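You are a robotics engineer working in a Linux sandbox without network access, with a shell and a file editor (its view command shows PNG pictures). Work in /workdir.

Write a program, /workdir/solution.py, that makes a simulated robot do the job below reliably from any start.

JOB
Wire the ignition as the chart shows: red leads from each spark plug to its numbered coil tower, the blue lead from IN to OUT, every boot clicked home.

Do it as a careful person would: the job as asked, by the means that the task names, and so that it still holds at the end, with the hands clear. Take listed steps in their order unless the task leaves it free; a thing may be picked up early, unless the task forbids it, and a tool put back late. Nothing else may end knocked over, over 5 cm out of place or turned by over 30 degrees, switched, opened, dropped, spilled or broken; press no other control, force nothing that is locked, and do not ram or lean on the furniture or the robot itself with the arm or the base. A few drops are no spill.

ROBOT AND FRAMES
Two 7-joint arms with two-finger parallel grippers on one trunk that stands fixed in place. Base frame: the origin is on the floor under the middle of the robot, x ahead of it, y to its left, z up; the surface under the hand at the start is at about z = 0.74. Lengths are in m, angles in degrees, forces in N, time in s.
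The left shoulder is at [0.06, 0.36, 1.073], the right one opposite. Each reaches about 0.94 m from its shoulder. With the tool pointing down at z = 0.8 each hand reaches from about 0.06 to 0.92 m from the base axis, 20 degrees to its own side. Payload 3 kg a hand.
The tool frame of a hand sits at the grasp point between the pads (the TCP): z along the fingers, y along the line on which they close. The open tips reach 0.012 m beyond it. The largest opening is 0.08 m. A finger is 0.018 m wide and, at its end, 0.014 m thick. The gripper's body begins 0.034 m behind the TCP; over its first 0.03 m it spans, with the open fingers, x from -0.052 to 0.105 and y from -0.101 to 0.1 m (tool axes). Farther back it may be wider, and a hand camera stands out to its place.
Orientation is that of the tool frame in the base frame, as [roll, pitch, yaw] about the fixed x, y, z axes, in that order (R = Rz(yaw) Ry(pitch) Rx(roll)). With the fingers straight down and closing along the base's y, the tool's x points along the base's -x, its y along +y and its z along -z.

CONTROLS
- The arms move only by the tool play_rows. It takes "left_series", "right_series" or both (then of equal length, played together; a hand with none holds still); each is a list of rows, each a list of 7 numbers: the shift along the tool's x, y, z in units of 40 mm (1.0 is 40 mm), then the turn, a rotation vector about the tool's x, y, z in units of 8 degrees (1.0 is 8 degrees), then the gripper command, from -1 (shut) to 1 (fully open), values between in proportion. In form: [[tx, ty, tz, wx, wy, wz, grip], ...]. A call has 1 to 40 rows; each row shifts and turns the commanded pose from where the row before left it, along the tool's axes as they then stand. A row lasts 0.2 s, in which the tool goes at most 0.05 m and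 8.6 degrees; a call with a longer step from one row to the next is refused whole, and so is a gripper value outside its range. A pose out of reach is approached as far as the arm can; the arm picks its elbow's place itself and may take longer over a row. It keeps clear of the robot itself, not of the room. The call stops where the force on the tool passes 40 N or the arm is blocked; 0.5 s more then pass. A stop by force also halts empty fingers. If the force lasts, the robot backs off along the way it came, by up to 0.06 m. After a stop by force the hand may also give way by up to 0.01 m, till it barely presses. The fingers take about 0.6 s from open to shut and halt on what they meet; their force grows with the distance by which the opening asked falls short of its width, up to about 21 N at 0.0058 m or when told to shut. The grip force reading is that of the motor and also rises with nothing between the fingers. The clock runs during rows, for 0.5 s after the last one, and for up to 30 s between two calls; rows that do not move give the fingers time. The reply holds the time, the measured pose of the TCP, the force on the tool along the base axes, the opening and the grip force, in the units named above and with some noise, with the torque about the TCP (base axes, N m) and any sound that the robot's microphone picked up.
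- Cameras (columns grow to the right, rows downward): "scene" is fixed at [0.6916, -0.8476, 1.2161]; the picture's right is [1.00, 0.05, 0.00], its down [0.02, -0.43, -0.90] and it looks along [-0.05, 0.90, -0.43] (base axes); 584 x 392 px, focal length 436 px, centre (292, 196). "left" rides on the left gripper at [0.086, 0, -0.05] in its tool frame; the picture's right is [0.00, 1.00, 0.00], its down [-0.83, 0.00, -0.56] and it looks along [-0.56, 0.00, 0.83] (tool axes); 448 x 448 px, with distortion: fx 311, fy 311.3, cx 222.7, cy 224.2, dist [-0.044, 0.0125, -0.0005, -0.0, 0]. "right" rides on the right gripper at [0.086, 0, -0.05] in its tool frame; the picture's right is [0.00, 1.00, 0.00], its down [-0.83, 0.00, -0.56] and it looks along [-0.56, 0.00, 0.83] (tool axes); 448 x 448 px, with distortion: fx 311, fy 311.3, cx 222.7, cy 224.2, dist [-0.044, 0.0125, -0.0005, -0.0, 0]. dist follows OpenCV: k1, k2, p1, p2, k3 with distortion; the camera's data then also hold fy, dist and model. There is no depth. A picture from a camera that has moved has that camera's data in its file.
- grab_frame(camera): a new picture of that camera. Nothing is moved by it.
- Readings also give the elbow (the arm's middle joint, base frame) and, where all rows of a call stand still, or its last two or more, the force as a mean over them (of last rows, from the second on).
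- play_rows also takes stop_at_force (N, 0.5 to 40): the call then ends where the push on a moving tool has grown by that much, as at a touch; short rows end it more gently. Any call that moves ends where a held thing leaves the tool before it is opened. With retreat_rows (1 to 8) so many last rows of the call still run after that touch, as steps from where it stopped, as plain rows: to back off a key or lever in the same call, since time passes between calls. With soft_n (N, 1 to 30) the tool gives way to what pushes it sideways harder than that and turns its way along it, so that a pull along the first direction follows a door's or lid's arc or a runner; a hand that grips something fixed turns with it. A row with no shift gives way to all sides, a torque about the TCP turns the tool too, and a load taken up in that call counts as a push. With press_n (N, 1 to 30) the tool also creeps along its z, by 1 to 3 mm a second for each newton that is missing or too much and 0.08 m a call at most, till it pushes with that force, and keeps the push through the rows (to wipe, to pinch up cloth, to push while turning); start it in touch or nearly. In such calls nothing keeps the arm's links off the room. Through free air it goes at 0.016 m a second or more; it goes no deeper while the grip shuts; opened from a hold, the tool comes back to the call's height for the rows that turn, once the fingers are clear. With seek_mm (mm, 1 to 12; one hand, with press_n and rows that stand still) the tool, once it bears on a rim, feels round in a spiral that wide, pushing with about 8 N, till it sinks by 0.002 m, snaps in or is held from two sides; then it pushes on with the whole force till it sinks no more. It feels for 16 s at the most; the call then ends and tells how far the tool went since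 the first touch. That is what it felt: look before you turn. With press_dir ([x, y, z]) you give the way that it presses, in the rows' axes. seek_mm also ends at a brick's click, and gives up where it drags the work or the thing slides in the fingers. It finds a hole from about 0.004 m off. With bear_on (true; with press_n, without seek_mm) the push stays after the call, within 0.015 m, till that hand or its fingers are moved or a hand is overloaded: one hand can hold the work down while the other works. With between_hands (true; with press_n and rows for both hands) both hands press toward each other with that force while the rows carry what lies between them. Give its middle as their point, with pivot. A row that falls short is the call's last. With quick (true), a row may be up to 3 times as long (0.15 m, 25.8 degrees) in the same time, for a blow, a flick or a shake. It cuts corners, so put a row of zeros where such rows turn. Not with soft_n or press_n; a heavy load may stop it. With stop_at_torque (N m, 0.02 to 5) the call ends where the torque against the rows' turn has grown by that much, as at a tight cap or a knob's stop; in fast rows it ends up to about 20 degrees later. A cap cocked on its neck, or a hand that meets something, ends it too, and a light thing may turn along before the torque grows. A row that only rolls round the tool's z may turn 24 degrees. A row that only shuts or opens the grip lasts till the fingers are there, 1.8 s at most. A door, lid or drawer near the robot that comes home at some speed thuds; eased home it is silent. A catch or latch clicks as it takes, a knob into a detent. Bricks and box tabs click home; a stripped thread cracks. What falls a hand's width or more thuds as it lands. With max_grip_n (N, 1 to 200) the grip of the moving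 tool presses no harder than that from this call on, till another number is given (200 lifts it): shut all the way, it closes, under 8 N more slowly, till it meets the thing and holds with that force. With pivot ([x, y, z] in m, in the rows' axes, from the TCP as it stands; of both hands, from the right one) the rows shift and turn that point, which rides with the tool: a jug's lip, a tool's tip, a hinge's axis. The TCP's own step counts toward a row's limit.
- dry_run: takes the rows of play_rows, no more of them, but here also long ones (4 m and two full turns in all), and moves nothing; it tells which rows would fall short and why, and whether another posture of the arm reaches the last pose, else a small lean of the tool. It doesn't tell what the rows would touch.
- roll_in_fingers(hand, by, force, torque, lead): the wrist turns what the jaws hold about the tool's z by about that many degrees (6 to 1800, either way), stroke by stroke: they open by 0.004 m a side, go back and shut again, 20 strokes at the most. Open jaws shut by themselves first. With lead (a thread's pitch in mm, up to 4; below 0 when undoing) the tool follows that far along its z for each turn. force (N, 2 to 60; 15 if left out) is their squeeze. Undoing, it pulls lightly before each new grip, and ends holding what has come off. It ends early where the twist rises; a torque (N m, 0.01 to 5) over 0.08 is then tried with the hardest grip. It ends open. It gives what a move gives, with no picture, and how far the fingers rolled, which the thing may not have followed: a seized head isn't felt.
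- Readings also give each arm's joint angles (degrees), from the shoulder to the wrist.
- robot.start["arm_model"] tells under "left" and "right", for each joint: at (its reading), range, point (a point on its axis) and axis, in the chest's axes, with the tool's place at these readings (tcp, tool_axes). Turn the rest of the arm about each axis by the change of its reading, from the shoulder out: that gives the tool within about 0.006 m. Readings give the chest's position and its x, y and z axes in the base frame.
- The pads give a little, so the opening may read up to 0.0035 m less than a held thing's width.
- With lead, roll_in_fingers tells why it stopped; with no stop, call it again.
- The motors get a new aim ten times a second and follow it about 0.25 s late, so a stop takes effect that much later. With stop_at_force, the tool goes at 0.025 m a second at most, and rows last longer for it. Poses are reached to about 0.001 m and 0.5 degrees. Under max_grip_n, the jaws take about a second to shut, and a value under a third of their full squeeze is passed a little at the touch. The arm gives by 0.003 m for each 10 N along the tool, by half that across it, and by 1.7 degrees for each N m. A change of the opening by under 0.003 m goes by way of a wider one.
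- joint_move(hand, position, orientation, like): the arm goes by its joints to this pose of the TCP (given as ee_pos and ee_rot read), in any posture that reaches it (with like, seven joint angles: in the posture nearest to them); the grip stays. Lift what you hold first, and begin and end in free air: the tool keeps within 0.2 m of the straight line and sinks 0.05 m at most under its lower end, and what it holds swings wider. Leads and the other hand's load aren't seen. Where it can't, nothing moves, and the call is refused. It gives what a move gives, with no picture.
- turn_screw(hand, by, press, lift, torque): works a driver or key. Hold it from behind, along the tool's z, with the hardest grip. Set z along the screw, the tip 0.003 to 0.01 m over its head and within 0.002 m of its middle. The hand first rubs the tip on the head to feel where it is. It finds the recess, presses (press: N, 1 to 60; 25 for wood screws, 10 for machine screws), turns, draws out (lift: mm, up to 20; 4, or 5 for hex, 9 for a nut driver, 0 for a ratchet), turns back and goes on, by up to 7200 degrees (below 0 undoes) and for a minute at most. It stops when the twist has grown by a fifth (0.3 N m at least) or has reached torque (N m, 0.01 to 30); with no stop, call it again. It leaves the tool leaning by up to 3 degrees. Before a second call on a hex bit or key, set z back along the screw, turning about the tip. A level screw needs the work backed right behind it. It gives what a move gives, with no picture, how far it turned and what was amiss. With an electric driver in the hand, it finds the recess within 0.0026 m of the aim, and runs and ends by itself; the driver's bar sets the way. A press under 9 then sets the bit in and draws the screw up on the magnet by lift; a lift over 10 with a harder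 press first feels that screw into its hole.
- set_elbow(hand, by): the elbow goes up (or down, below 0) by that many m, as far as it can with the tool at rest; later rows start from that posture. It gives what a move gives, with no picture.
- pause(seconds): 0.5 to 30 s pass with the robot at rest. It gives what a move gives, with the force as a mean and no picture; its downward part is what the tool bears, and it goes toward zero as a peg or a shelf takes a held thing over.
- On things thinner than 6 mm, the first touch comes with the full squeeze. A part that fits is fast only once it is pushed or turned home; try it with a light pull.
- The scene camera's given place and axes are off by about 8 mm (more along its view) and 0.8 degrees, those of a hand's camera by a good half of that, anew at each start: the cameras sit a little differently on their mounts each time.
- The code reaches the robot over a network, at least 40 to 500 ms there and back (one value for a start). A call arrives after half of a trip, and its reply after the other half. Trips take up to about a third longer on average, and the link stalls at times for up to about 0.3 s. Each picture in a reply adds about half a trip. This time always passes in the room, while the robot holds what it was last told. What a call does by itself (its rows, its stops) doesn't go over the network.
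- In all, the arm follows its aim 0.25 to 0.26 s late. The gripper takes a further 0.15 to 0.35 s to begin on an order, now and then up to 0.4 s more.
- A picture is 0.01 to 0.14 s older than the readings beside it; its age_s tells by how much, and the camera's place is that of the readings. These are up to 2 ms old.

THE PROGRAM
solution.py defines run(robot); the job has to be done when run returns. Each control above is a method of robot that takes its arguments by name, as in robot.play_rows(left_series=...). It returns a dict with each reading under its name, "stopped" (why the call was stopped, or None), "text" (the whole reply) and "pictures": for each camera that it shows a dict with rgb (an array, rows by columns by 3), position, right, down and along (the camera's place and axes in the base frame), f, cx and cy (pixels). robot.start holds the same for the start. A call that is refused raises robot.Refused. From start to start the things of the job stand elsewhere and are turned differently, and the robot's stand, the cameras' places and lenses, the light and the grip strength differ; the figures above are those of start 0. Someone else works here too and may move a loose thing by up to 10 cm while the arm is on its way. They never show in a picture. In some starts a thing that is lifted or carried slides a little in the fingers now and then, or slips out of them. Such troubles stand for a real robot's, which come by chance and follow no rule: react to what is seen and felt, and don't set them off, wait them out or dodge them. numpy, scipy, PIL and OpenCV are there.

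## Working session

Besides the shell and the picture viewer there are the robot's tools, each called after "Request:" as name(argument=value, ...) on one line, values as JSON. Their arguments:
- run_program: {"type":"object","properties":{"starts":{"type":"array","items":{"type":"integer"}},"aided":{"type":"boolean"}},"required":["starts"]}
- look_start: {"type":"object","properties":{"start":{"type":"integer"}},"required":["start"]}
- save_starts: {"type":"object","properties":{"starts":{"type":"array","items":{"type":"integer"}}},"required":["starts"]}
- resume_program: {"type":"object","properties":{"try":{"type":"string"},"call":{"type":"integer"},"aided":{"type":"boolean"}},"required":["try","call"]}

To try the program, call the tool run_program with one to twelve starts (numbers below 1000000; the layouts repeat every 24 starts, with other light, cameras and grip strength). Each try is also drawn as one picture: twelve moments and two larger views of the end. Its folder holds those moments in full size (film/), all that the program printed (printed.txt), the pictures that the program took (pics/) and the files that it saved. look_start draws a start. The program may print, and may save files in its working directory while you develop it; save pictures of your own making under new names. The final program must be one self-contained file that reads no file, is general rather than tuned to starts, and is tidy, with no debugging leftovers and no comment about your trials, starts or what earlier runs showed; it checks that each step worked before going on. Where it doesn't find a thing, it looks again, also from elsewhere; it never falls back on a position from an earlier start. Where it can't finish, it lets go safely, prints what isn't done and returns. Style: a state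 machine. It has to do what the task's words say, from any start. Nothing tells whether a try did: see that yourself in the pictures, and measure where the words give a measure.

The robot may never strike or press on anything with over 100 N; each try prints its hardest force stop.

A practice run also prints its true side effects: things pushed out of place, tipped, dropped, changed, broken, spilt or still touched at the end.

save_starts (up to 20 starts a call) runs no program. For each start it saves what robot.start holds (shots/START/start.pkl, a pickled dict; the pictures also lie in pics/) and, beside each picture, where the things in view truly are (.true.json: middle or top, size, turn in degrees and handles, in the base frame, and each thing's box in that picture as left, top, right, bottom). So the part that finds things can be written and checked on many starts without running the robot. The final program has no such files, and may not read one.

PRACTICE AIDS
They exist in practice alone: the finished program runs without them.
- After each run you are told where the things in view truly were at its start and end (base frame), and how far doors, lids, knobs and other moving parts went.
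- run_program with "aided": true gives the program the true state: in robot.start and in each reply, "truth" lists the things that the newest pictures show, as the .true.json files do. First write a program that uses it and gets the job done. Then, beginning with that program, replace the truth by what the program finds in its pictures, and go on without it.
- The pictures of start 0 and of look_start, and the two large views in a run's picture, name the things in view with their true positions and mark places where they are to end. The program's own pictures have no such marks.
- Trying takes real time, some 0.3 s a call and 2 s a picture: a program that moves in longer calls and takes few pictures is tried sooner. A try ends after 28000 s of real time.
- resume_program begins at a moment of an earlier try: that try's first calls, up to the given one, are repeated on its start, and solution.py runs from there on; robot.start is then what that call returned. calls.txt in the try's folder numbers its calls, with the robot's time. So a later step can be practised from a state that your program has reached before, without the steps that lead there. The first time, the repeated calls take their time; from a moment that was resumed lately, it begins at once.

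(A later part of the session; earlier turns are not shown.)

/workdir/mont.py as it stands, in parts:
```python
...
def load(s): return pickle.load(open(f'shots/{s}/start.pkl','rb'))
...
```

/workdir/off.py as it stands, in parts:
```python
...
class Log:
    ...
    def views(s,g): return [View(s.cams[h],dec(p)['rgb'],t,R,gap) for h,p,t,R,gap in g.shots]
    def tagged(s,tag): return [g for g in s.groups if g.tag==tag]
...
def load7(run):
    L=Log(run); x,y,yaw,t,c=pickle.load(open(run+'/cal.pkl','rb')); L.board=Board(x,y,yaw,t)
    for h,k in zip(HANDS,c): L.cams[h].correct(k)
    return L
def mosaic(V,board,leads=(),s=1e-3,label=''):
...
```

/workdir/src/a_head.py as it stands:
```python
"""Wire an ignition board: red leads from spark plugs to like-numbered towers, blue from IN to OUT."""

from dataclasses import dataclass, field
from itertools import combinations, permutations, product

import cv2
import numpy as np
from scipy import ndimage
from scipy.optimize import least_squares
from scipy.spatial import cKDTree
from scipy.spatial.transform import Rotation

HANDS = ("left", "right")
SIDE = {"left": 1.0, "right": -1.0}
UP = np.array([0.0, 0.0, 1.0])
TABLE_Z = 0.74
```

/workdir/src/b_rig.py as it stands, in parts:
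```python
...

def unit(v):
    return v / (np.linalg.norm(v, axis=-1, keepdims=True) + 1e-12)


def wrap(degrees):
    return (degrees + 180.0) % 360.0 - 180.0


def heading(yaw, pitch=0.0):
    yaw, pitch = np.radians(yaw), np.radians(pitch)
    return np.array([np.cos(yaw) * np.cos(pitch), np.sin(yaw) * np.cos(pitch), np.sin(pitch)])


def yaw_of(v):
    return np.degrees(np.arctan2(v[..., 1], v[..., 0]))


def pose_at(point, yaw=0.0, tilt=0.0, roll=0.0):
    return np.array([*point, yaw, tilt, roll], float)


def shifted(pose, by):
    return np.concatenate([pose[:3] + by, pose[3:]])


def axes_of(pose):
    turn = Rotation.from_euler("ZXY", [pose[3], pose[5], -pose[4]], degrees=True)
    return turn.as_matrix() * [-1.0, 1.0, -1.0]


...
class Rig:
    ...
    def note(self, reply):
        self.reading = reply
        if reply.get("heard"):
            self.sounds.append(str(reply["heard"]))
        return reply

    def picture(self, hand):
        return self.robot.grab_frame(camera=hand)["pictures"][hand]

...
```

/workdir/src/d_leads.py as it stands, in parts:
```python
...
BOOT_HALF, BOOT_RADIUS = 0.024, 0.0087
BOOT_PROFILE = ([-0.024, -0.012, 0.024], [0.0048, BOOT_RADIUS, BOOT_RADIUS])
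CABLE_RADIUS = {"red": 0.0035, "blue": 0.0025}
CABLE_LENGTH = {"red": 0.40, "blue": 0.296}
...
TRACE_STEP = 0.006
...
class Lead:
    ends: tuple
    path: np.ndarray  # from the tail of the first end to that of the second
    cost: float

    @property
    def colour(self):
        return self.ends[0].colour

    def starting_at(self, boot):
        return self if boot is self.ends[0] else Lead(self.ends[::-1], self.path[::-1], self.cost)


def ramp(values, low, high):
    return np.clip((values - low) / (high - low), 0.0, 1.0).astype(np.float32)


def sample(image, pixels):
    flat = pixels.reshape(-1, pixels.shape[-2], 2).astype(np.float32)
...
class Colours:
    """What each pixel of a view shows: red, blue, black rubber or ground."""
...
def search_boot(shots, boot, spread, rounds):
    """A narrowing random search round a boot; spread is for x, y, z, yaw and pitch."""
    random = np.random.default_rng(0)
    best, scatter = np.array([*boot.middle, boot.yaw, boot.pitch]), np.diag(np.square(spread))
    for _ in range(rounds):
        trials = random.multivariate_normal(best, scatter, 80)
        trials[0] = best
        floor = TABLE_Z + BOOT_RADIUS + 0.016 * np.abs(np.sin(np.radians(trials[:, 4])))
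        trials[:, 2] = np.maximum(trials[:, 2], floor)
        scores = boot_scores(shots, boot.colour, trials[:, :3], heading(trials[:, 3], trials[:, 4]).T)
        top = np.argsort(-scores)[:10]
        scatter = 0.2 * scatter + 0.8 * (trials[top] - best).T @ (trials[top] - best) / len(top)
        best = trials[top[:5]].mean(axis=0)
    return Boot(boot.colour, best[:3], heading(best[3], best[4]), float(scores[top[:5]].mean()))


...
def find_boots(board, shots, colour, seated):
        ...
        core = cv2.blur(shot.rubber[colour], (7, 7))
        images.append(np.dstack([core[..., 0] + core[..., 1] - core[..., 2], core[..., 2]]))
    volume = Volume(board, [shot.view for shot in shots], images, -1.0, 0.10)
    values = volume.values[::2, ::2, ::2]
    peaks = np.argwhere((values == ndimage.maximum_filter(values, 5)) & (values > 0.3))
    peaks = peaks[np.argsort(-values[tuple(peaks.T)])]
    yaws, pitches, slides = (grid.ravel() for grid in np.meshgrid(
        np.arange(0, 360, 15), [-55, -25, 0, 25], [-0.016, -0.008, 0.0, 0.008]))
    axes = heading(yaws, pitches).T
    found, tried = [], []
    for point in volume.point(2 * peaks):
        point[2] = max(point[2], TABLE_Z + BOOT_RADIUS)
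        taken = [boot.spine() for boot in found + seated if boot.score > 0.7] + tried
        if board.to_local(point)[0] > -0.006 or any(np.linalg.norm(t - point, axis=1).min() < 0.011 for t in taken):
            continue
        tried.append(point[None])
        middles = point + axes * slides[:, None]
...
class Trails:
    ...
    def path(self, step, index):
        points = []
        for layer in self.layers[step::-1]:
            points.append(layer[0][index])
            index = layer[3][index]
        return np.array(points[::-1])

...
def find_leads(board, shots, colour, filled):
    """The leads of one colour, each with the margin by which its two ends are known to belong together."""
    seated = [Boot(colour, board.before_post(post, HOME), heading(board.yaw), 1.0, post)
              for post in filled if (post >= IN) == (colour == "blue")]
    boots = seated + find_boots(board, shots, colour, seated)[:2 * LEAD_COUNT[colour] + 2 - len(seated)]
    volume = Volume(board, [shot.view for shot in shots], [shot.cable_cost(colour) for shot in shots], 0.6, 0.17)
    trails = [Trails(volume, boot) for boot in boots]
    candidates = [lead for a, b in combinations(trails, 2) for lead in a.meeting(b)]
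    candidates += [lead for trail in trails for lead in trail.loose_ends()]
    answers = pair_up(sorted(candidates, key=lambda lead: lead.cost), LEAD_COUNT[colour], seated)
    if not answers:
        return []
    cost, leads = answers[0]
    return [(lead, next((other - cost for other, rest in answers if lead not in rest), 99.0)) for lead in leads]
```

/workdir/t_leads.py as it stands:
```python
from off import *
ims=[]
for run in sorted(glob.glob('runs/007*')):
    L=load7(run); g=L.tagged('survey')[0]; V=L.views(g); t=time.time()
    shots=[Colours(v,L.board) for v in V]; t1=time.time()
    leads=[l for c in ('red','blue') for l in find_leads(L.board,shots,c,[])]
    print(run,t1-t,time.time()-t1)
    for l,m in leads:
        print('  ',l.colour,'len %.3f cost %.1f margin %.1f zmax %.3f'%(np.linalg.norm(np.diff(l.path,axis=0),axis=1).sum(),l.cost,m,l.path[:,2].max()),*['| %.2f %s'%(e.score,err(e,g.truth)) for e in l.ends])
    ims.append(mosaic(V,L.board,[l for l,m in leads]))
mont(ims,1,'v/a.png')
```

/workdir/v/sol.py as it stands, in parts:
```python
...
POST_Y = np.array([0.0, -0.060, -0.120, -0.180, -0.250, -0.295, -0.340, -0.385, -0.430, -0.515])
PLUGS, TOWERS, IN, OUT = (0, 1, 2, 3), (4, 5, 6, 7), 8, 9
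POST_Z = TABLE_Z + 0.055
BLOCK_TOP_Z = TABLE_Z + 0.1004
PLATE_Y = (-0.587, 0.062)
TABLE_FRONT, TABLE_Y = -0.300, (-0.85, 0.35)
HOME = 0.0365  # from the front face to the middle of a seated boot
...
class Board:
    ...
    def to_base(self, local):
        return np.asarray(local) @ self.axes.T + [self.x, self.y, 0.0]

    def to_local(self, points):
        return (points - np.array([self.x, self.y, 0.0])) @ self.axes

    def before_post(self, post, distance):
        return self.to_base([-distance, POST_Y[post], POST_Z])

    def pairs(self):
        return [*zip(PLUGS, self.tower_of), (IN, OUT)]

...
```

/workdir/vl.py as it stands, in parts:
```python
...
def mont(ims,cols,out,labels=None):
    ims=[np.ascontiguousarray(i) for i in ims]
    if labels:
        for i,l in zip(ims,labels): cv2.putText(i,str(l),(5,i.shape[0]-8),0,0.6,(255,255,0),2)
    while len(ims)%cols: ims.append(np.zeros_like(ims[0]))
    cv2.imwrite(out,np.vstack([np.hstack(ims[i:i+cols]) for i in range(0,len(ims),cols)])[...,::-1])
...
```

```bash
cd /workdir && python - <<'E'
s=open('src/b_rig.py').read()
s=s.replace('''    yaw, pitch = np.radians(yaw), np.radians(pitch)
    return np.array([np.cos(yaw) * np.cos(pitch), np.sin(yaw) * np.cos(pitch), np.sin(pitch)])
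''','''    yaw, pitch = np.broadcast_arrays(np.radians(yaw), np.radians(pitch))
    return np.stack([np.cos(yaw) * np.cos(pitch), np.sin(yaw) * np.cos(pitch), np.sin(pitch)], -1)
''')
s=s.replace('''    return np.array([*point, yaw, tilt, roll], float)
''','''    return np.stack(np.broadcast_arrays(*np.asarray(point, float).T, yaw, tilt, roll), -1)
''')
s=s.replace('''    return np.concatenate([pose[:3] + by, pose[3:]])
''','''    return pose + pose_at(by)
''')
s=s.replace('''[pose[3], pose[5], -pose[4]], degrees=True)''','''pose[..., [3, 5, 4]] * [1, 1, -1], degrees=True)''')
s=s.replace('''def unit(v):''','''def ramp(values, low, high):
    return np.clip((values - low) / (high - low), 0.0, 1.0).astype(np.float32)


def unit(v):''')
s=s.replace('''        self.reading = reply
        if reply.get("heard"):''','''        if "left_ee_pos" in reply:
            self.reading = reply
        if reply.get("heard"):''')
s=s.replace('''return self.robot.grab_frame(camera=hand)["pictures"][hand]''','''return self.note(self.robot.grab_frame(camera=hand))["pictures"][hand]''')
open('src/b_rig.py','w').write(s)
s=open('src/d_leads.py').read()
s=s.replace('''def ramp(values, low, high):
    return np.clip((values - low) / (high - low), 0.0, 1.0).astype(np.float32)


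''','')
s=s.replace('heading(trials[:, 3], trials[:, 4]).T','heading(trials[:, 3], trials[:, 4])').replace('heading(yaws, pitches).T','heading(yaws, pitches)')
s=s.replace('''    cost: float

    @property
    def colour(self):
        return self.ends[0].colour

    def starting_at(self, boot):
        return self if boot is self.ends[0] else Lead(self.ends[::-1], self.path[::-1], self.cost)
''','''    cost: float  # how badly that course fits the pictures
    margin: float = 0.0  # how much worse any other pairing of the boots fits

    @property
    def colour(self):
        return self.ends[0].colour

    @property
    def loose(self):
        return [end for end in self.ends if end.post is None]

    def partner(self, boot):
        return self.ends[boot is self.ends[0]]

    def path_from(self, boot):
        return self.path if boot is self.ends[0] else self.path[::-1]

    def turning(self, boot):
        """The degrees by which the lead bends to the left, from this boot to the other."""
        steps = np.vstack([-boot.axis, np.diff(self.path_from(boot)[::2], axis=0), self.partner(boot).axis])
        return wrap(np.diff(yaw_of(steps))).sum()
''')
s=s.replace('''    return [(lead, next((other - cost for other, rest in answers if lead not in rest), 99.0)) for lead in leads]''','''    for lead in leads:
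        lead.margin = next((other - cost for other, rest in answers if lead not in rest), 99.0)
    return leads''').replace('''"""The leads of one colour, each with the margin by which its two ends are known to belong together."""''','''"""The leads of one colour, given the posts that have a boot on them."""''')
open('src/d_leads.py','w').write(s)
s=open('t_leads.py').read().replace('for l,m in leads:','for l in leads:').replace('l.cost,m,','l.cost,l.margin,').replace('[l for l,m in leads]','leads'); open('t_leads.py','w').write(s)
s=open('src/a_head.py').read().replace('from dataclasses import dataclass, field\n','from dataclasses import dataclass, replace\nfrom enum import Enum, auto\n'); open('src/a_head.py','w').write(s)
E
cat > src/e_plan.py <<'E'


# ----------------------------------------------------------------------------- choosing the next move
# Things are modelled as rows of balls: [x, y, z, radius].

SHOULDER = np.array([0.06, 0.36, 1.073])
CARRY_Z, DRAG_Z = TABLE_Z + 0.11, TABLE_Z + 0.045
HAND_BOXES = np.array([[[-0.020, -0.101, -0.050], [0.020, 0.101, -0.034]],
                       [[-0.030, -0.103, -0.100], [0.030, 0.103, -0.050]],
                       [[-0.054, -0.018, -0.087], [-0.030, 0.018, -0.049]],
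                       [[0.072, -0.020, -0.085], [0.104, 0.020, -0.047]],
                       [[-0.085, -0.085, -0.250], [0.085, 0.085, -0.125]]])


def hand_for(post):
    return "left" if post in PLUGS else "right"


def reach_cost(hand, poses):
    """0 for poses well within the arm's reach, infinite beyond it or beyond the wrist's turn."""
    down = axes_of(poses)[..., 2]
    outward = poses[..., :3] - 0.207 * down - SHOULDER * [1, SIDE[hand], 1]
    radial = unit(outward - down * (outward * down).sum(-1, keepdims=True))
    stretch = np.linalg.norm(outward - 0.088 * radial, axis=-1)
    twist = SIDE[hand] * (poses[..., 3] - yaw_of(outward))
    within = (stretch < 0.703) & (twist > -198) & (twist < 110)
    return np.where(within, ramp(stretch, 0.675, 0.703) + 0.5 * ramp(twist, 95, 110), np.inf)


def balls(points, radii):
    return np.column_stack([points, np.broadcast_to(radii, len(points))])


def boot_balls(boot):
    stations = np.linspace(-0.021, 0.018, 8)
    return balls(boot.middle + np.outer(stations, boot.axis), np.interp(stations, *BOOT_PROFILE))


def board_balls(board):
    section = [(0.0, z) for z in np.linspace(TABLE_Z, BLOCK_TOP_Z, 11)] + [(x, BLOCK_TOP_Z) for x in (0.02, 0.04, 0.06)]
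    walls = [(x, y, z) for x, z in section for y in np.linspace(*PLATE_Y, 66)]
    posts = [(-x, y, POST_Z) for y in POST_Y for x in (0.003, 0.012, 0.020, 0.028)]
    return np.vstack([balls(board.to_base(walls), 0.0),
                      balls(board.to_base(posts), np.tile([0.011, 0.007, 0.006, 0.004], len(POST_Y)))])


def clearances(poses, opening, things):
    """For each pose, the least distance to the things from the jaws and from the rest of the hand."""
    half = opening / 2
    fingers = [[[-0.0095, -half - 0.014, -0.008], [0.0095, half + 0.014, 0.012]],
               [[-0.011, -half - 0.026, -0.034], [0.011, half + 0.026, -0.012]]]
    low, high = np.moveaxis(np.concatenate([fingers, HAND_BOXES]), 1, 0)
    things = things[cKDTree(poses[:, :2]).query(things[:, :2])[0] < 0.15]
    local = (things[:, :3] - poses[:, None, :3]) @ axes_of(poses)
    outside = np.abs(local[:, :, None] - (low + high) / 2) - (high - low) / 2
    distance = np.linalg.norm(np.maximum(outside, 0), axis=-1) + np.minimum(outside.max(axis=-1), 0)
    least = (distance - things[:, 3:]).min(axis=1, initial=1.0)
    return least[:, 0], least[:, 1:].min(axis=1)


def lowest_tcp(tilt):
    """The height of the TCP when the fingertips touch the table."""
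    return TABLE_Z + 0.012 * np.cos(np.radians(tilt)) + 0.0095 * abs(np.sin(np.radians(tilt)))


@dataclass
class Move:
    """Take hold of a boot or a cable, then plug it onto a post or lay it down at a goal."""
    hand: str
    pose: np.ndarray
    opening: float
    cost: float
    lead: Lead
    boot: Boot = None
    post: int = None
    goal: np.ndarray = None
    height: float = CARRY_Z

    def route(self):
        return [pose_at([*pose[:2], max(self.height, pose[2])], *pose[3:]) for pose in (self.pose, self.goal)]


def cheapest(moves):
    return min((move for move in moves if move and np.isfinite(move.cost)), key=lambda move: move.cost, default=None)


class Planner:
    """Picks the next move from one survey of the table."""

    def __init__(self, board, leads, setbacks):
        self.board, self.leads, self.setbacks = board, leads, setbacks
        seated = [boot_balls(end) for lead in leads for end in lead.ends if end.post is not None]
        self.solid = np.vstack([board_balls(board), *seated])

    def clutter(self, but=None):
        """All cables and loose boots, but for one lead or boot."""
        leads = [lead for lead in self.leads if lead is not but]
        return np.vstack([np.zeros((1, 4))] + [balls(lead.path, CABLE_RADIUS[lead.colour]) for lead in leads]
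                         + [boot_balls(end) for lead in leads for end in lead.loose if end is not but])

    def grasp_cost(self, hand, pose, opening, clutter):
        cost = reach_cost(hand, pose)
        if np.isinf(cost):
            return np.inf
        descent = shifted(pose, np.outer([0.0, 0.02, 0.045], UP))
        solid = np.min(clearances(descent, opening, self.solid))
        jaws, rest = np.min(clearances(descent, opening, clutter), axis=1)
        if solid < 0.004 or jaws < -0.001 or rest < -0.014:
            return np.inf
        failed = sum(np.linalg.norm(pose[:3] - point) < 0.012 for point in self.setbacks)
        return float(cost + 0.7 * ramp(solid, 0.012, 0.004) + 2 * ramp(jaws, 0.005, -0.001)
                     + 1.5 * ramp(rest, 0.004, -0.014) + (np.inf if failed > 1 else failed))

    def boot_grasps(self, lead, boot):
        """The ways to take a boot from above, with the camera over its cable or over its mouth."""
        if boot.score < 0.55 or abs(boot.pitch) > 25:
            return []
        clutter = self.clutter(but=boot)
        own = cKDTree(lead.path_from(boot)[:4]).query(clutter[:, :3])[0] < 1e-6
        moves = []
        for hand, turn, lean in product(HANDS, (-360, -180, 0, 180, 360), (-12, 0, 8, 13, 18, 23)):
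            tilt = -lean if turn % 360 else lean
            options = []
            for along, opening in product((0.0, -0.005, 0.007), (0.036, 0.028, 0.023)):
                point = boot.middle + along * boot.axis
                pose = pose_at([*point[:2], max(point[2] + 0.006, lowest_tcp(tilt) + 0.001)], boot.yaw + turn, tilt)
                cost = 60 * abs(along) + 40 * (0.036 - opening) + 0.02 * abs(lean - 12)
                options.append(Move(hand, pose, opening, cost + self.grasp_cost(hand, pose, opening, clutter[~own]),
                                    lead, boot))
            moves.append(cheapest(options))
        return [move for move in moves if move]

    def cable_grasps(self, lead, index):
        near = lead.path[max(index - 5, 0):index + 6]
        point, way = lead.path[index], unit(lead.path[index + 1] - lead.path[index - 1])
        if abs(way[2]) > 0.45 or self.board.to_local(point)[0] < TABLE_FRONT + 0.005:
            return []
        clutter = self.clutter()
        clutter = clutter[cKDTree(near).query(clutter[:, :3])[0] > 1e-6]
        moves = []
        for hand, turn in product(HANDS, (-360, -180, 0, 180, 360)):
            options = []
            for tilt in (0, -14, 14):
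                pose = pose_at([*point[:2], max(point[2] + 0.002, lowest_tcp(tilt))], yaw_of(way) + turn, tilt)
                cost = 0.04 * abs(tilt) + 0.002 * abs(pose[3]) + self.grasp_cost(hand, pose, 0.02, clutter)
                options.append(Move(hand, pose, 0.02, cost, lead))
            moves.append(cheapest(options))
        return [move for move in moves if move]

    def wound_yaw(self, lead, boot, posts):
        """The boot's heading, counted in full turns such that turning it back leaves no loop in the lead."""
        partner = lead.partner(boot)
        first = wrap(partner.yaw - self.board.yaw)
        own = first + lead.turning(partner) + (-180 if posts[boot] > posts[partner] else 180)
        if partner.post is None:
            own -= 360 * round((own + first) / 720)
        return own + self.board.yaw

    def plug_move(self, grasps, posts):
        moves = []
        for grasp in grasps:
            boot, post = grasp.boot, posts[grasp.boot]
            facing = np.cos(np.radians(grasp.pose[3] - boot.yaw))
            yaw = self.board.yaw - (facing < 0) * 180 * SIDE[grasp.hand]
            lean = facing * grasp.pose[4] - boot.pitch
            if grasp.hand == hand_for(post) and 6 < lean < 27:
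                goal = pose_at(self.board.before_post(post, HOME - 0.008), yaw, facing * lean)
                looped = abs(self.wound_yaw(grasp.lead, boot, posts) + yaw - grasp.pose[3] - self.board.yaw) > 180
                cost = grasp.cost + 2 * reach_cost(grasp.hand, goal) + 2 * looped + 0.6 * (facing < 0)
                moves.append(replace(grasp, post=post, goal=goal, cost=cost))
        return cheapest(moves)

    def crowding(self, lead, middles, yaws):
        """How hard it would be to pick up boots of this lead that lie so."""
        def nearest(things, offsets):
            tree = cKDTree(things[:, :2])
            return np.min([tree.query((middles + a * heading(yaws) + b * heading(yaws + 90))[:, :2])[0]
                           for a, b in offsets], axis=0)

        x, y, _ = self.board.to_local(middles).T
        edge = np.min([x - TABLE_FRONT, y - TABLE_Y[0], TABLE_Y[1] - y], axis=0)
        others = self.clutter(but=lead)
        return (2.5 * ramp(nearest(others, [(0, 0)]), 0.055, 0.025)
                + 0.7 * ramp(nearest(others, [(-0.04, 0)]), 0.03, 0.01)
                + 4 * ramp(nearest(self.solid, [(0, b) for b in (-0.1, -0.05, 0, 0.05, 0.1)] + [(0.03, 0)]), 0.055, 0.015)
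                + 1.5 * ramp(edge, 0.07, 0.035) + 20 * ramp(edge, 0.035, 0.0) + 20 * ramp(x, -0.02, 0.02))

    def strain(self, colour, partner_post, middles, yaws):
        """How badly boots that lie so would wait while the lead's other end is on its post."""
        length = CABLE_LENGTH[colour]
        side = -1 if partner_post in (*PLUGS, IN) else 1
        x, y, _ = self.board.to_local(middles).T
        ahead, aside = x + 0.06 + 0.4 * length, side * (y - POST_Y[partner_post]) - 0.17 * length
        bearing, span = np.degrees(np.arctan2(aside, ahead)), np.hypot(ahead, aside) / length
        askew = np.abs(wrap(side * (yaws - self.board.yaw) - bearing + 10))
        return (3 * ramp(aside, 0.0, -0.1) + 1.5 * ramp(span, 0.42, 0.0) + ramp(span, 0.55, 0.85)
                + 2 * ramp(askew, 15, 150))

    def route_cost(self, move):
        start, end = move.route()
        poses = np.vstack([np.linspace(start, end, 12), move.goal])
        if np.min(clearances(poses, 0.02, self.solid)) < 0.004:
            return np.inf
        brushing = np.min(clearances(poses, 0.02, self.clutter(but=move.lead)))
        return 2 * ramp(brushing, 0.002, -0.012) + 0.5 * reach_cost(move.hand, poses).max()

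    def best_route(self, moves):
        moves = sorted((move for move in moves if np.isfinite(move.cost)), key=lambda move: move.cost)[:80]
        return cheapest(replace(move, cost=move.cost + self.route_cost(move)) for move in moves)

    def pickup_cost(self, post, middles):
        """Whether the hand that serves the post gets to boots that lie there."""
        return np.minimum(reach_cost(hand_for(post), pose_at(middles + [0.03, 0, 0])), 4.0)

    def lay_move(self, grasps, posts):
        """Carry a boot to where the hand that serves its post can take it."""
        x, y, yaws = (grid.ravel() for grid in np.meshgrid(
            TABLE_FRONT + np.array([0.04, 0.055, 0.07, 0.09, 0.115, 0.14, 0.17]),
            np.arange(TABLE_Y[0] + 0.1, TABLE_Y[1] - 0.1, 0.02), np.arange(-90, 91, 15) + self.board.yaw))
        spots = self.board.to_base(np.column_stack([x, y, np.full(len(x), TABLE_Z + BOOT_RADIUS)]))
        moves = []
        if grasps:
            lead, boot = grasps[0].lead, grasps[0].boot
            partner = lead.partner(boot)
            worth = (self.crowding(lead, spots, yaws) + self.strain(lead.colour, posts[partner], spots, yaws)
                     + self.pickup_cost(posts[boot], spots) + np.linalg.norm(spots - boot.middle, axis=1))
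            if partner.post is not None:
                tails = spots - (BOOT_HALF + 0.03) * heading(yaws)
                worth[self.taut(partner, tails, CABLE_LENGTH[lead.colour] - 0.03)] = np.inf
        for grasp, loop in product(grasps, (-360, 0, 360)):
            turn = yaws - self.wound_yaw(lead, boot, posts) + loop
            tilt = grasp.pose[4] - np.cos(np.radians(grasp.pose[3] - boot.yaw)) * boot.pitch
            goals = pose_at(spots, grasp.pose[3] + turn, np.clip(tilt, -25, 23))
            goals[:, 2] = lowest_tcp(goals[0, 4]) + 0.002
            costs = grasp.cost + worth + reach_cost(grasp.hand, goals) + 2.5 * (loop != 0)
            moves += [replace(grasp, goal=goals[k], cost=costs[k]) for k in np.argsort(costs)[:6]]
        return self.best_route(moves)

    @staticmethod
    def taut(seated, points, length):
        """Whether so much cable from a seated boot would pull on it when led to these points."""
        return np.linalg.norm(points - (seated.tail - 0.03 * seated.axis), axis=-1) > 0.93 * (length - 0.03)

    @staticmethod
    def trailed(boot, start, goals, length):
        """Where a boot ends when its cable is dragged from start to the goals: places, yaws, how far it is shoved."""
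        chord = np.linalg.norm((boot.middle - start)[:2])
        places, shoved = np.tile(boot.middle, (len(goals), 1)), np.zeros(len(goals))
        for fingers in np.linspace(start, goals, 14)[1:]:
            away = (places - fingers) * [1, 1, 0]
            span = np.linalg.norm(away, axis=1)
            kept = np.clip(span, 0.85 * chord, max(chord, 0.85 * (length + BOOT_HALF)))
            places, shoved = fingers + unit(away) * kept[:, None], shoved + np.maximum(kept - span, 0)
        memory = np.exp(-np.linalg.norm((places - boot.middle)[:, :2], axis=1) / 0.05)
        return places, yaw_of(away) + memory * wrap(boot.yaw - yaw_of(boot.middle - start)), shoved

    def drag_move(self, lead, boot, posts):
        """Drag a lead by its cable so that a boot that can't be taken comes into the open."""
        x, y = (grid.ravel() for grid in np.meshgrid(np.arange(-0.3, 0.16, 0.025), np.arange(-0.3, 0.31, 0.025)))
        moves = []
        for index in range(3, len(lead.path) - 3, 2):
            start = lead.path[index]
            goals = np.column_stack([start[0] + x, start[1] + y, np.full(len(x), TABLE_Z + 0.017)])
            depth = self.board.to_local(goals)[:, 0]
            worth = 2 * np.hypot(x, y) + ramp(depth, TABLE_FRONT + 0.03, TABLE_FRONT - 0.02)
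            worth[(depth < TABLE_FRONT - 0.02) | (depth > -0.08)] = np.inf
            for end, steps in zip(lead.ends, (index, len(lead.path) - 1 - index)):
                length = steps * TRACE_STEP
                if end.post is not None:
                    worth[self.taut(end, goals, length)] = np.inf
                    continue
                places, yaws, shoved = self.trailed(end, start, goals, length)
                worth += (1.0 if end is boot else 0.6) * self.crowding(lead, places, yaws) + 15 * shoved
                if end is boot:
                    moved = np.linalg.norm((places - boot.middle)[:, :2], axis=1)
                    worth += 3 * length + 4 * ramp(moved, 0.05, 0.02) + 0.15 * self.pickup_cost(posts[boot], places)
                    turn = wrap(yaw_of(places - goals) - yaw_of(boot.middle - start))
            for grasp in self.cable_grasps(lead, index) if np.isfinite(worth.min()) else []:
                poses = pose_at(goals, grasp.pose[3] + turn, grasp.pose[4])
                costs = grasp.cost + worth + reach_cost(grasp.hand, poses)
                moves += [replace(grasp, goal=poses[k], cost=costs[k] + 10 * (height - DRAG_Z), height=height)
                          for k in np.argsort(costs)[:3] for height in (DRAG_Z, CARRY_Z)]
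        return self.best_route(moves)

    def lies_under(self, lead, other):
        distance, nearest = cKDTree(other.path[:, :2]).query(lead.path[:, :2])
        crossing = distance < 0.006
        return crossing.any() and np.mean(other.path[nearest[crossing], 2] - lead.path[crossing, 2]) > 0

    def burying(self, pair, lead):
        """How much of a loose lead would lie under the one that joins this pair of posts."""
        points = np.vstack([[end.middle for end in lead.ends], lead.path[len(lead.path) // 2]])
        x, y, _ = self.board.to_local(points).T
        beside = np.maximum(y - POST_Y[pair[0]], POST_Y[pair[1]] - y)
        return float((ramp(beside, 0.08, 0.0) * ramp(x, -0.27, -0.2)).sum())

    def assignment(self, focus):
        """The lead to work on and the post for each of its ends."""
        mate = {a: b for pair in self.board.pairs() for a, b in (pair, pair[::-1])}
        taken = {end.post for lead in self.leads for end in lead.ends}
        for lead in self.leads:
            if len(lead.loose) == 1:
                seated = lead.partner(lead.loose[0])
                return lead, {seated: seated.post, lead.loose[0]: mate[seated.post]}
        waiting = [lead for lead in self.leads if lead.loose]
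        options = []
        for lead, pair in product(waiting, self.board.pairs()):
            if taken & set(pair) or (pair[0] == IN) != (lead.colour == "blue"):
                continue
            cost = sum(1.5 * self.lies_under(lead, other) + self.burying(pair, other)
                       for other in waiting if other is not lead)
            cost += abs(self.board.to_local(lead.path)[:, 1].mean() - POST_Y[list(pair)].mean())
            if focus and focus[0] == pair and cKDTree(lead.path).query(focus[1])[0] < 0.05:
                cost -= 5
            options.append((cost, lead, pair))
        if not options:
            return None, None
        _, lead, pair = min(options, key=lambda option: option[0])
        return lead, dict(zip(lead.ends if lead.turning(lead.ends[0]) > 0 else lead.ends[::-1], pair))

    def next_move(self, lead, posts, laid_out):
        """Plug a boot in if the lead lies well for it, else bring the lead into a better position."""
        grasps = {boot: self.boot_grasps(lead, boot) for boot in lead.loose}
        plugs = {boot: self.plug_move(grasps[boot], posts) for boot in lead.loose}
        strains = {boot: float(self.strain(lead.colour, posts[lead.partner(boot)], boot.middle, boot.yaw))
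                   for boot in lead.loose}
        for boot in lead.loose:
            move = None if grasps[boot] else self.drag_move(lead, boot, posts)
            if move:
                return move
        waiting = min(lead.loose, key=strains.get)
        if len(lead.loose) == 1 and plugs[waiting]:
            return plugs[waiting]
        if all(plugs.values()) and (laid_out or strains[waiting] < 1.5):
            return plugs[lead.partner(waiting)]
        for boot in sorted(lead.loose, key=lambda end: (bool(plugs[end]), -strains[end])):
            move = self.lay_move(grasps[boot], posts) or self.drag_move(lead, boot, posts)
            if move:
                return move
        return None
E
cat >> off.py <<'E'
def fmt(p): return '(%.3f %.3f %.3f y%.0f t%.0f)'%tuple(p[:5])
def descr(m):
    if m is None: return 'None'
    return '%s %s %s %s op%.0f c%.1f -> %s h%.2f'%(m.hand,m.lead.colour,'PLUG%d'%m.post if m.post is not None else 'lay' if m.boot else 'drag',fmt(m.pose),m.opening*1e3,m.cost,fmt(m.goal),m.height)
def draw_move(im,board,pose,goal,hand,s=1e-3):
    o=np.array([0.85,board.y+0.36]); px=lambda P:(int((o[1]-P[1])/s),int((o[0]-P[0])/s))
    c=(0,0,0) if hand=='left' else (120,0,160)
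    cv2.arrowedLine(im,px(pose),px(goal),c,1,tipLength=0.05)
    for p in (pose,goal):
        a=heading(p[3]+90)*0.02; cv2.line(im,px(p[:3]-a),px(p[:3]+a),c,2); cv2.line(im,px(p),px(p[:3]-heading(p[3])*0.02),c,2)
E
cat > t_plan.py <<'E'
from off import *
import os
ims=[]
for run in sorted(glob.glob('runs/007*')):
    L=load7(run); g=L.tagged('survey')[0]; V=L.views(g)
    if not os.path.exists(run+'/leads.pkl'):
        shots=[Colours(v,L.board) for v in V]
        pickle.dump([l for c in ('red','blue') for l in find_leads(L.board,shots,c,[])],open(run+'/leads.pkl','wb'))
    leads=pickle.load(open(run+'/leads.pkl','rb'))
    P=Planner(L.board,leads,[]); im=mosaic(V,L.board,leads)
    lead,posts=P.assignment(None); print(run,leads.index(lead),posts.values())
    for lead in leads:
        t=time.time(); pair=(8,9) if lead.colour=='blue' else (1,6)
        posts=dict(zip(lead.ends if lead.turning(lead.ends[0]) > 0 else lead.ends[::-1], pair))
        m=P.next_move(lead,posts,False); print('  ',descr(m),'%.1fs'%(time.time()-t),[int(P.lies_under(lead,o)) for o in leads])
        if m: draw_move(im,L.board,m.pose,m.goal,m.hand)
    ims.append(im)
mont(ims,1,'v/a.png')
E
python t_plan.py
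```

```text
runs/007_start0 4 dict_values([8, 9])
   left red lay (0.673 0.351 0.755 y-86 t-13) op36 c0.5 -> (0.695 -0.085 0.756 y-210 t-13) h0.85 0.7s [0, 0, 0, 0, 0]
   left red drag (0.637 0.256 0.752 y17 t0) op20 c2.0 -> (0.512 0.181 0.757 y55 t0) h0.79 0.7s [1, 0, 0, 0, 0]
   right red PLUG6 (0.643 -0.026 0.755 y64 t13) op36 c0.0 -> (0.796 -0.135 0.795 y0 t13) h0.85 0.2s [0, 0, 0, 0, 0]
   right red drag (0.681 -0.203 0.752 y-65 t0) op20 c1.7 -> (0.556 -0.103 0.757 y-42 t0) h0.79 0.7s [0, 0, 0, 0, 1]
   right blue drag (0.752 -0.417 0.756 y2 t0) op20 c0.8 -> (0.727 -0.592 0.757 y-16 t0) h0.79 0.7s [0, 0, 0, 0, 0]
runs/007_start15 0 dict_values([3, 5])
   right red PLUG6 (0.664 -0.024 0.755 y76 t13) op36 c0.0 -> (0.796 -0.134 0.795 y0 t13) h0.85 0.2s [0, 0, 0, 0, 0]
   right red lay (0.639 -0.326 0.756 y82 t-23) op23 c3.4 -> (0.665 0.095 0.757 y225 t-23) h0.85 0.3s [1, 0, 0, 0, 0]
   left red lay (0.657 0.359 0.755 y-85 t-13) op36 c1.5 -> (0.665 0.055 0.756 y-195 t-13) h0.85 0.5s [0, 0, 0, 1, 0]
   left red drag (0.694 0.323 0.752 y-28 t0) op20 c0.9 -> (0.669 0.523 0.757 y-45 t0) h0.79 0.6s [0, 0, 0, 0, 0]
   right blue drag (0.697 -0.405 0.752 y25 t0) op20 c0.6 -> (0.597 -0.405 0.757 y0 t0) h0.79 0.5s [0, 0, 0, 0, 0]
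runs/007_start4 2 dict_values([3, 5])
   left red lay (0.654 0.374 0.755 y-56 t-8) op36 c1.5 -> (0.695 -0.054 0.755 y-210 t-8) h0.85 0.4s [0, 1, 0, 0, 0]
   left red drag (0.698 0.382 0.757 y19 t0) op20 c1.7 -> (0.698 0.632 0.757 y38 t0) h0.79 0.7s [0, 0, 0, 0, 0]
   right red PLUG6 (0.678 0.062 0.755 y68 t13) op36 c0.0 -> (0.796 -0.084 0.795 y0 t13) h0.85 0.2s [0, 0, 0, 0, 0]
   right red lay (0.667 -0.434 0.755 y65 t-18) op36 c1.3 -> (0.694 0.126 0.756 y210 t-18) h0.85 0.5s [0, 0, 0, 0, 0]
   right blue drag (0.719 -0.401 0.752 y17 t0) op20 c0.9 -> (0.744 -0.626 0.757 y38 t0) h0.79 0.6s [0, 0, 0, 1, 0]
runs/007_start8 3 dict_values([3, 5])
   left red drag (0.734 0.373 0.752 y-36 t0) op20 c1.0 -> (0.734 0.598 0.757 y-41 t0) h0.79 0.8s [0, 0, 0, 0, 0]
   left red lay (0.654 0.385 0.755 y-73 t-13) op36 c0.8 -> (0.594 -0.054 0.756 y-225 t-13) h0.85 0.5s [1, 0, 0, 0, 0]
   right red lay (0.639 -0.329 0.755 y63 t-13) op36 c0.7 -> (0.665 0.106 0.756 y225 t-13) h0.85 0.4s [0, 0, 0, 1, 0]
   right red drag (0.718 -0.089 0.754 y47 t14) op20 c1.5 -> (0.593 -0.114 0.757 y-6 t14) h0.79 0.8s [0, 0, 0, 0, 0]
   right blue drag (0.685 -0.330 0.752 y-13 t0) op20 c0.9 -> (0.685 -0.530 0.757 y-15 t0) h0.79 0.5s [0, 0, 1, 0, 0]
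```

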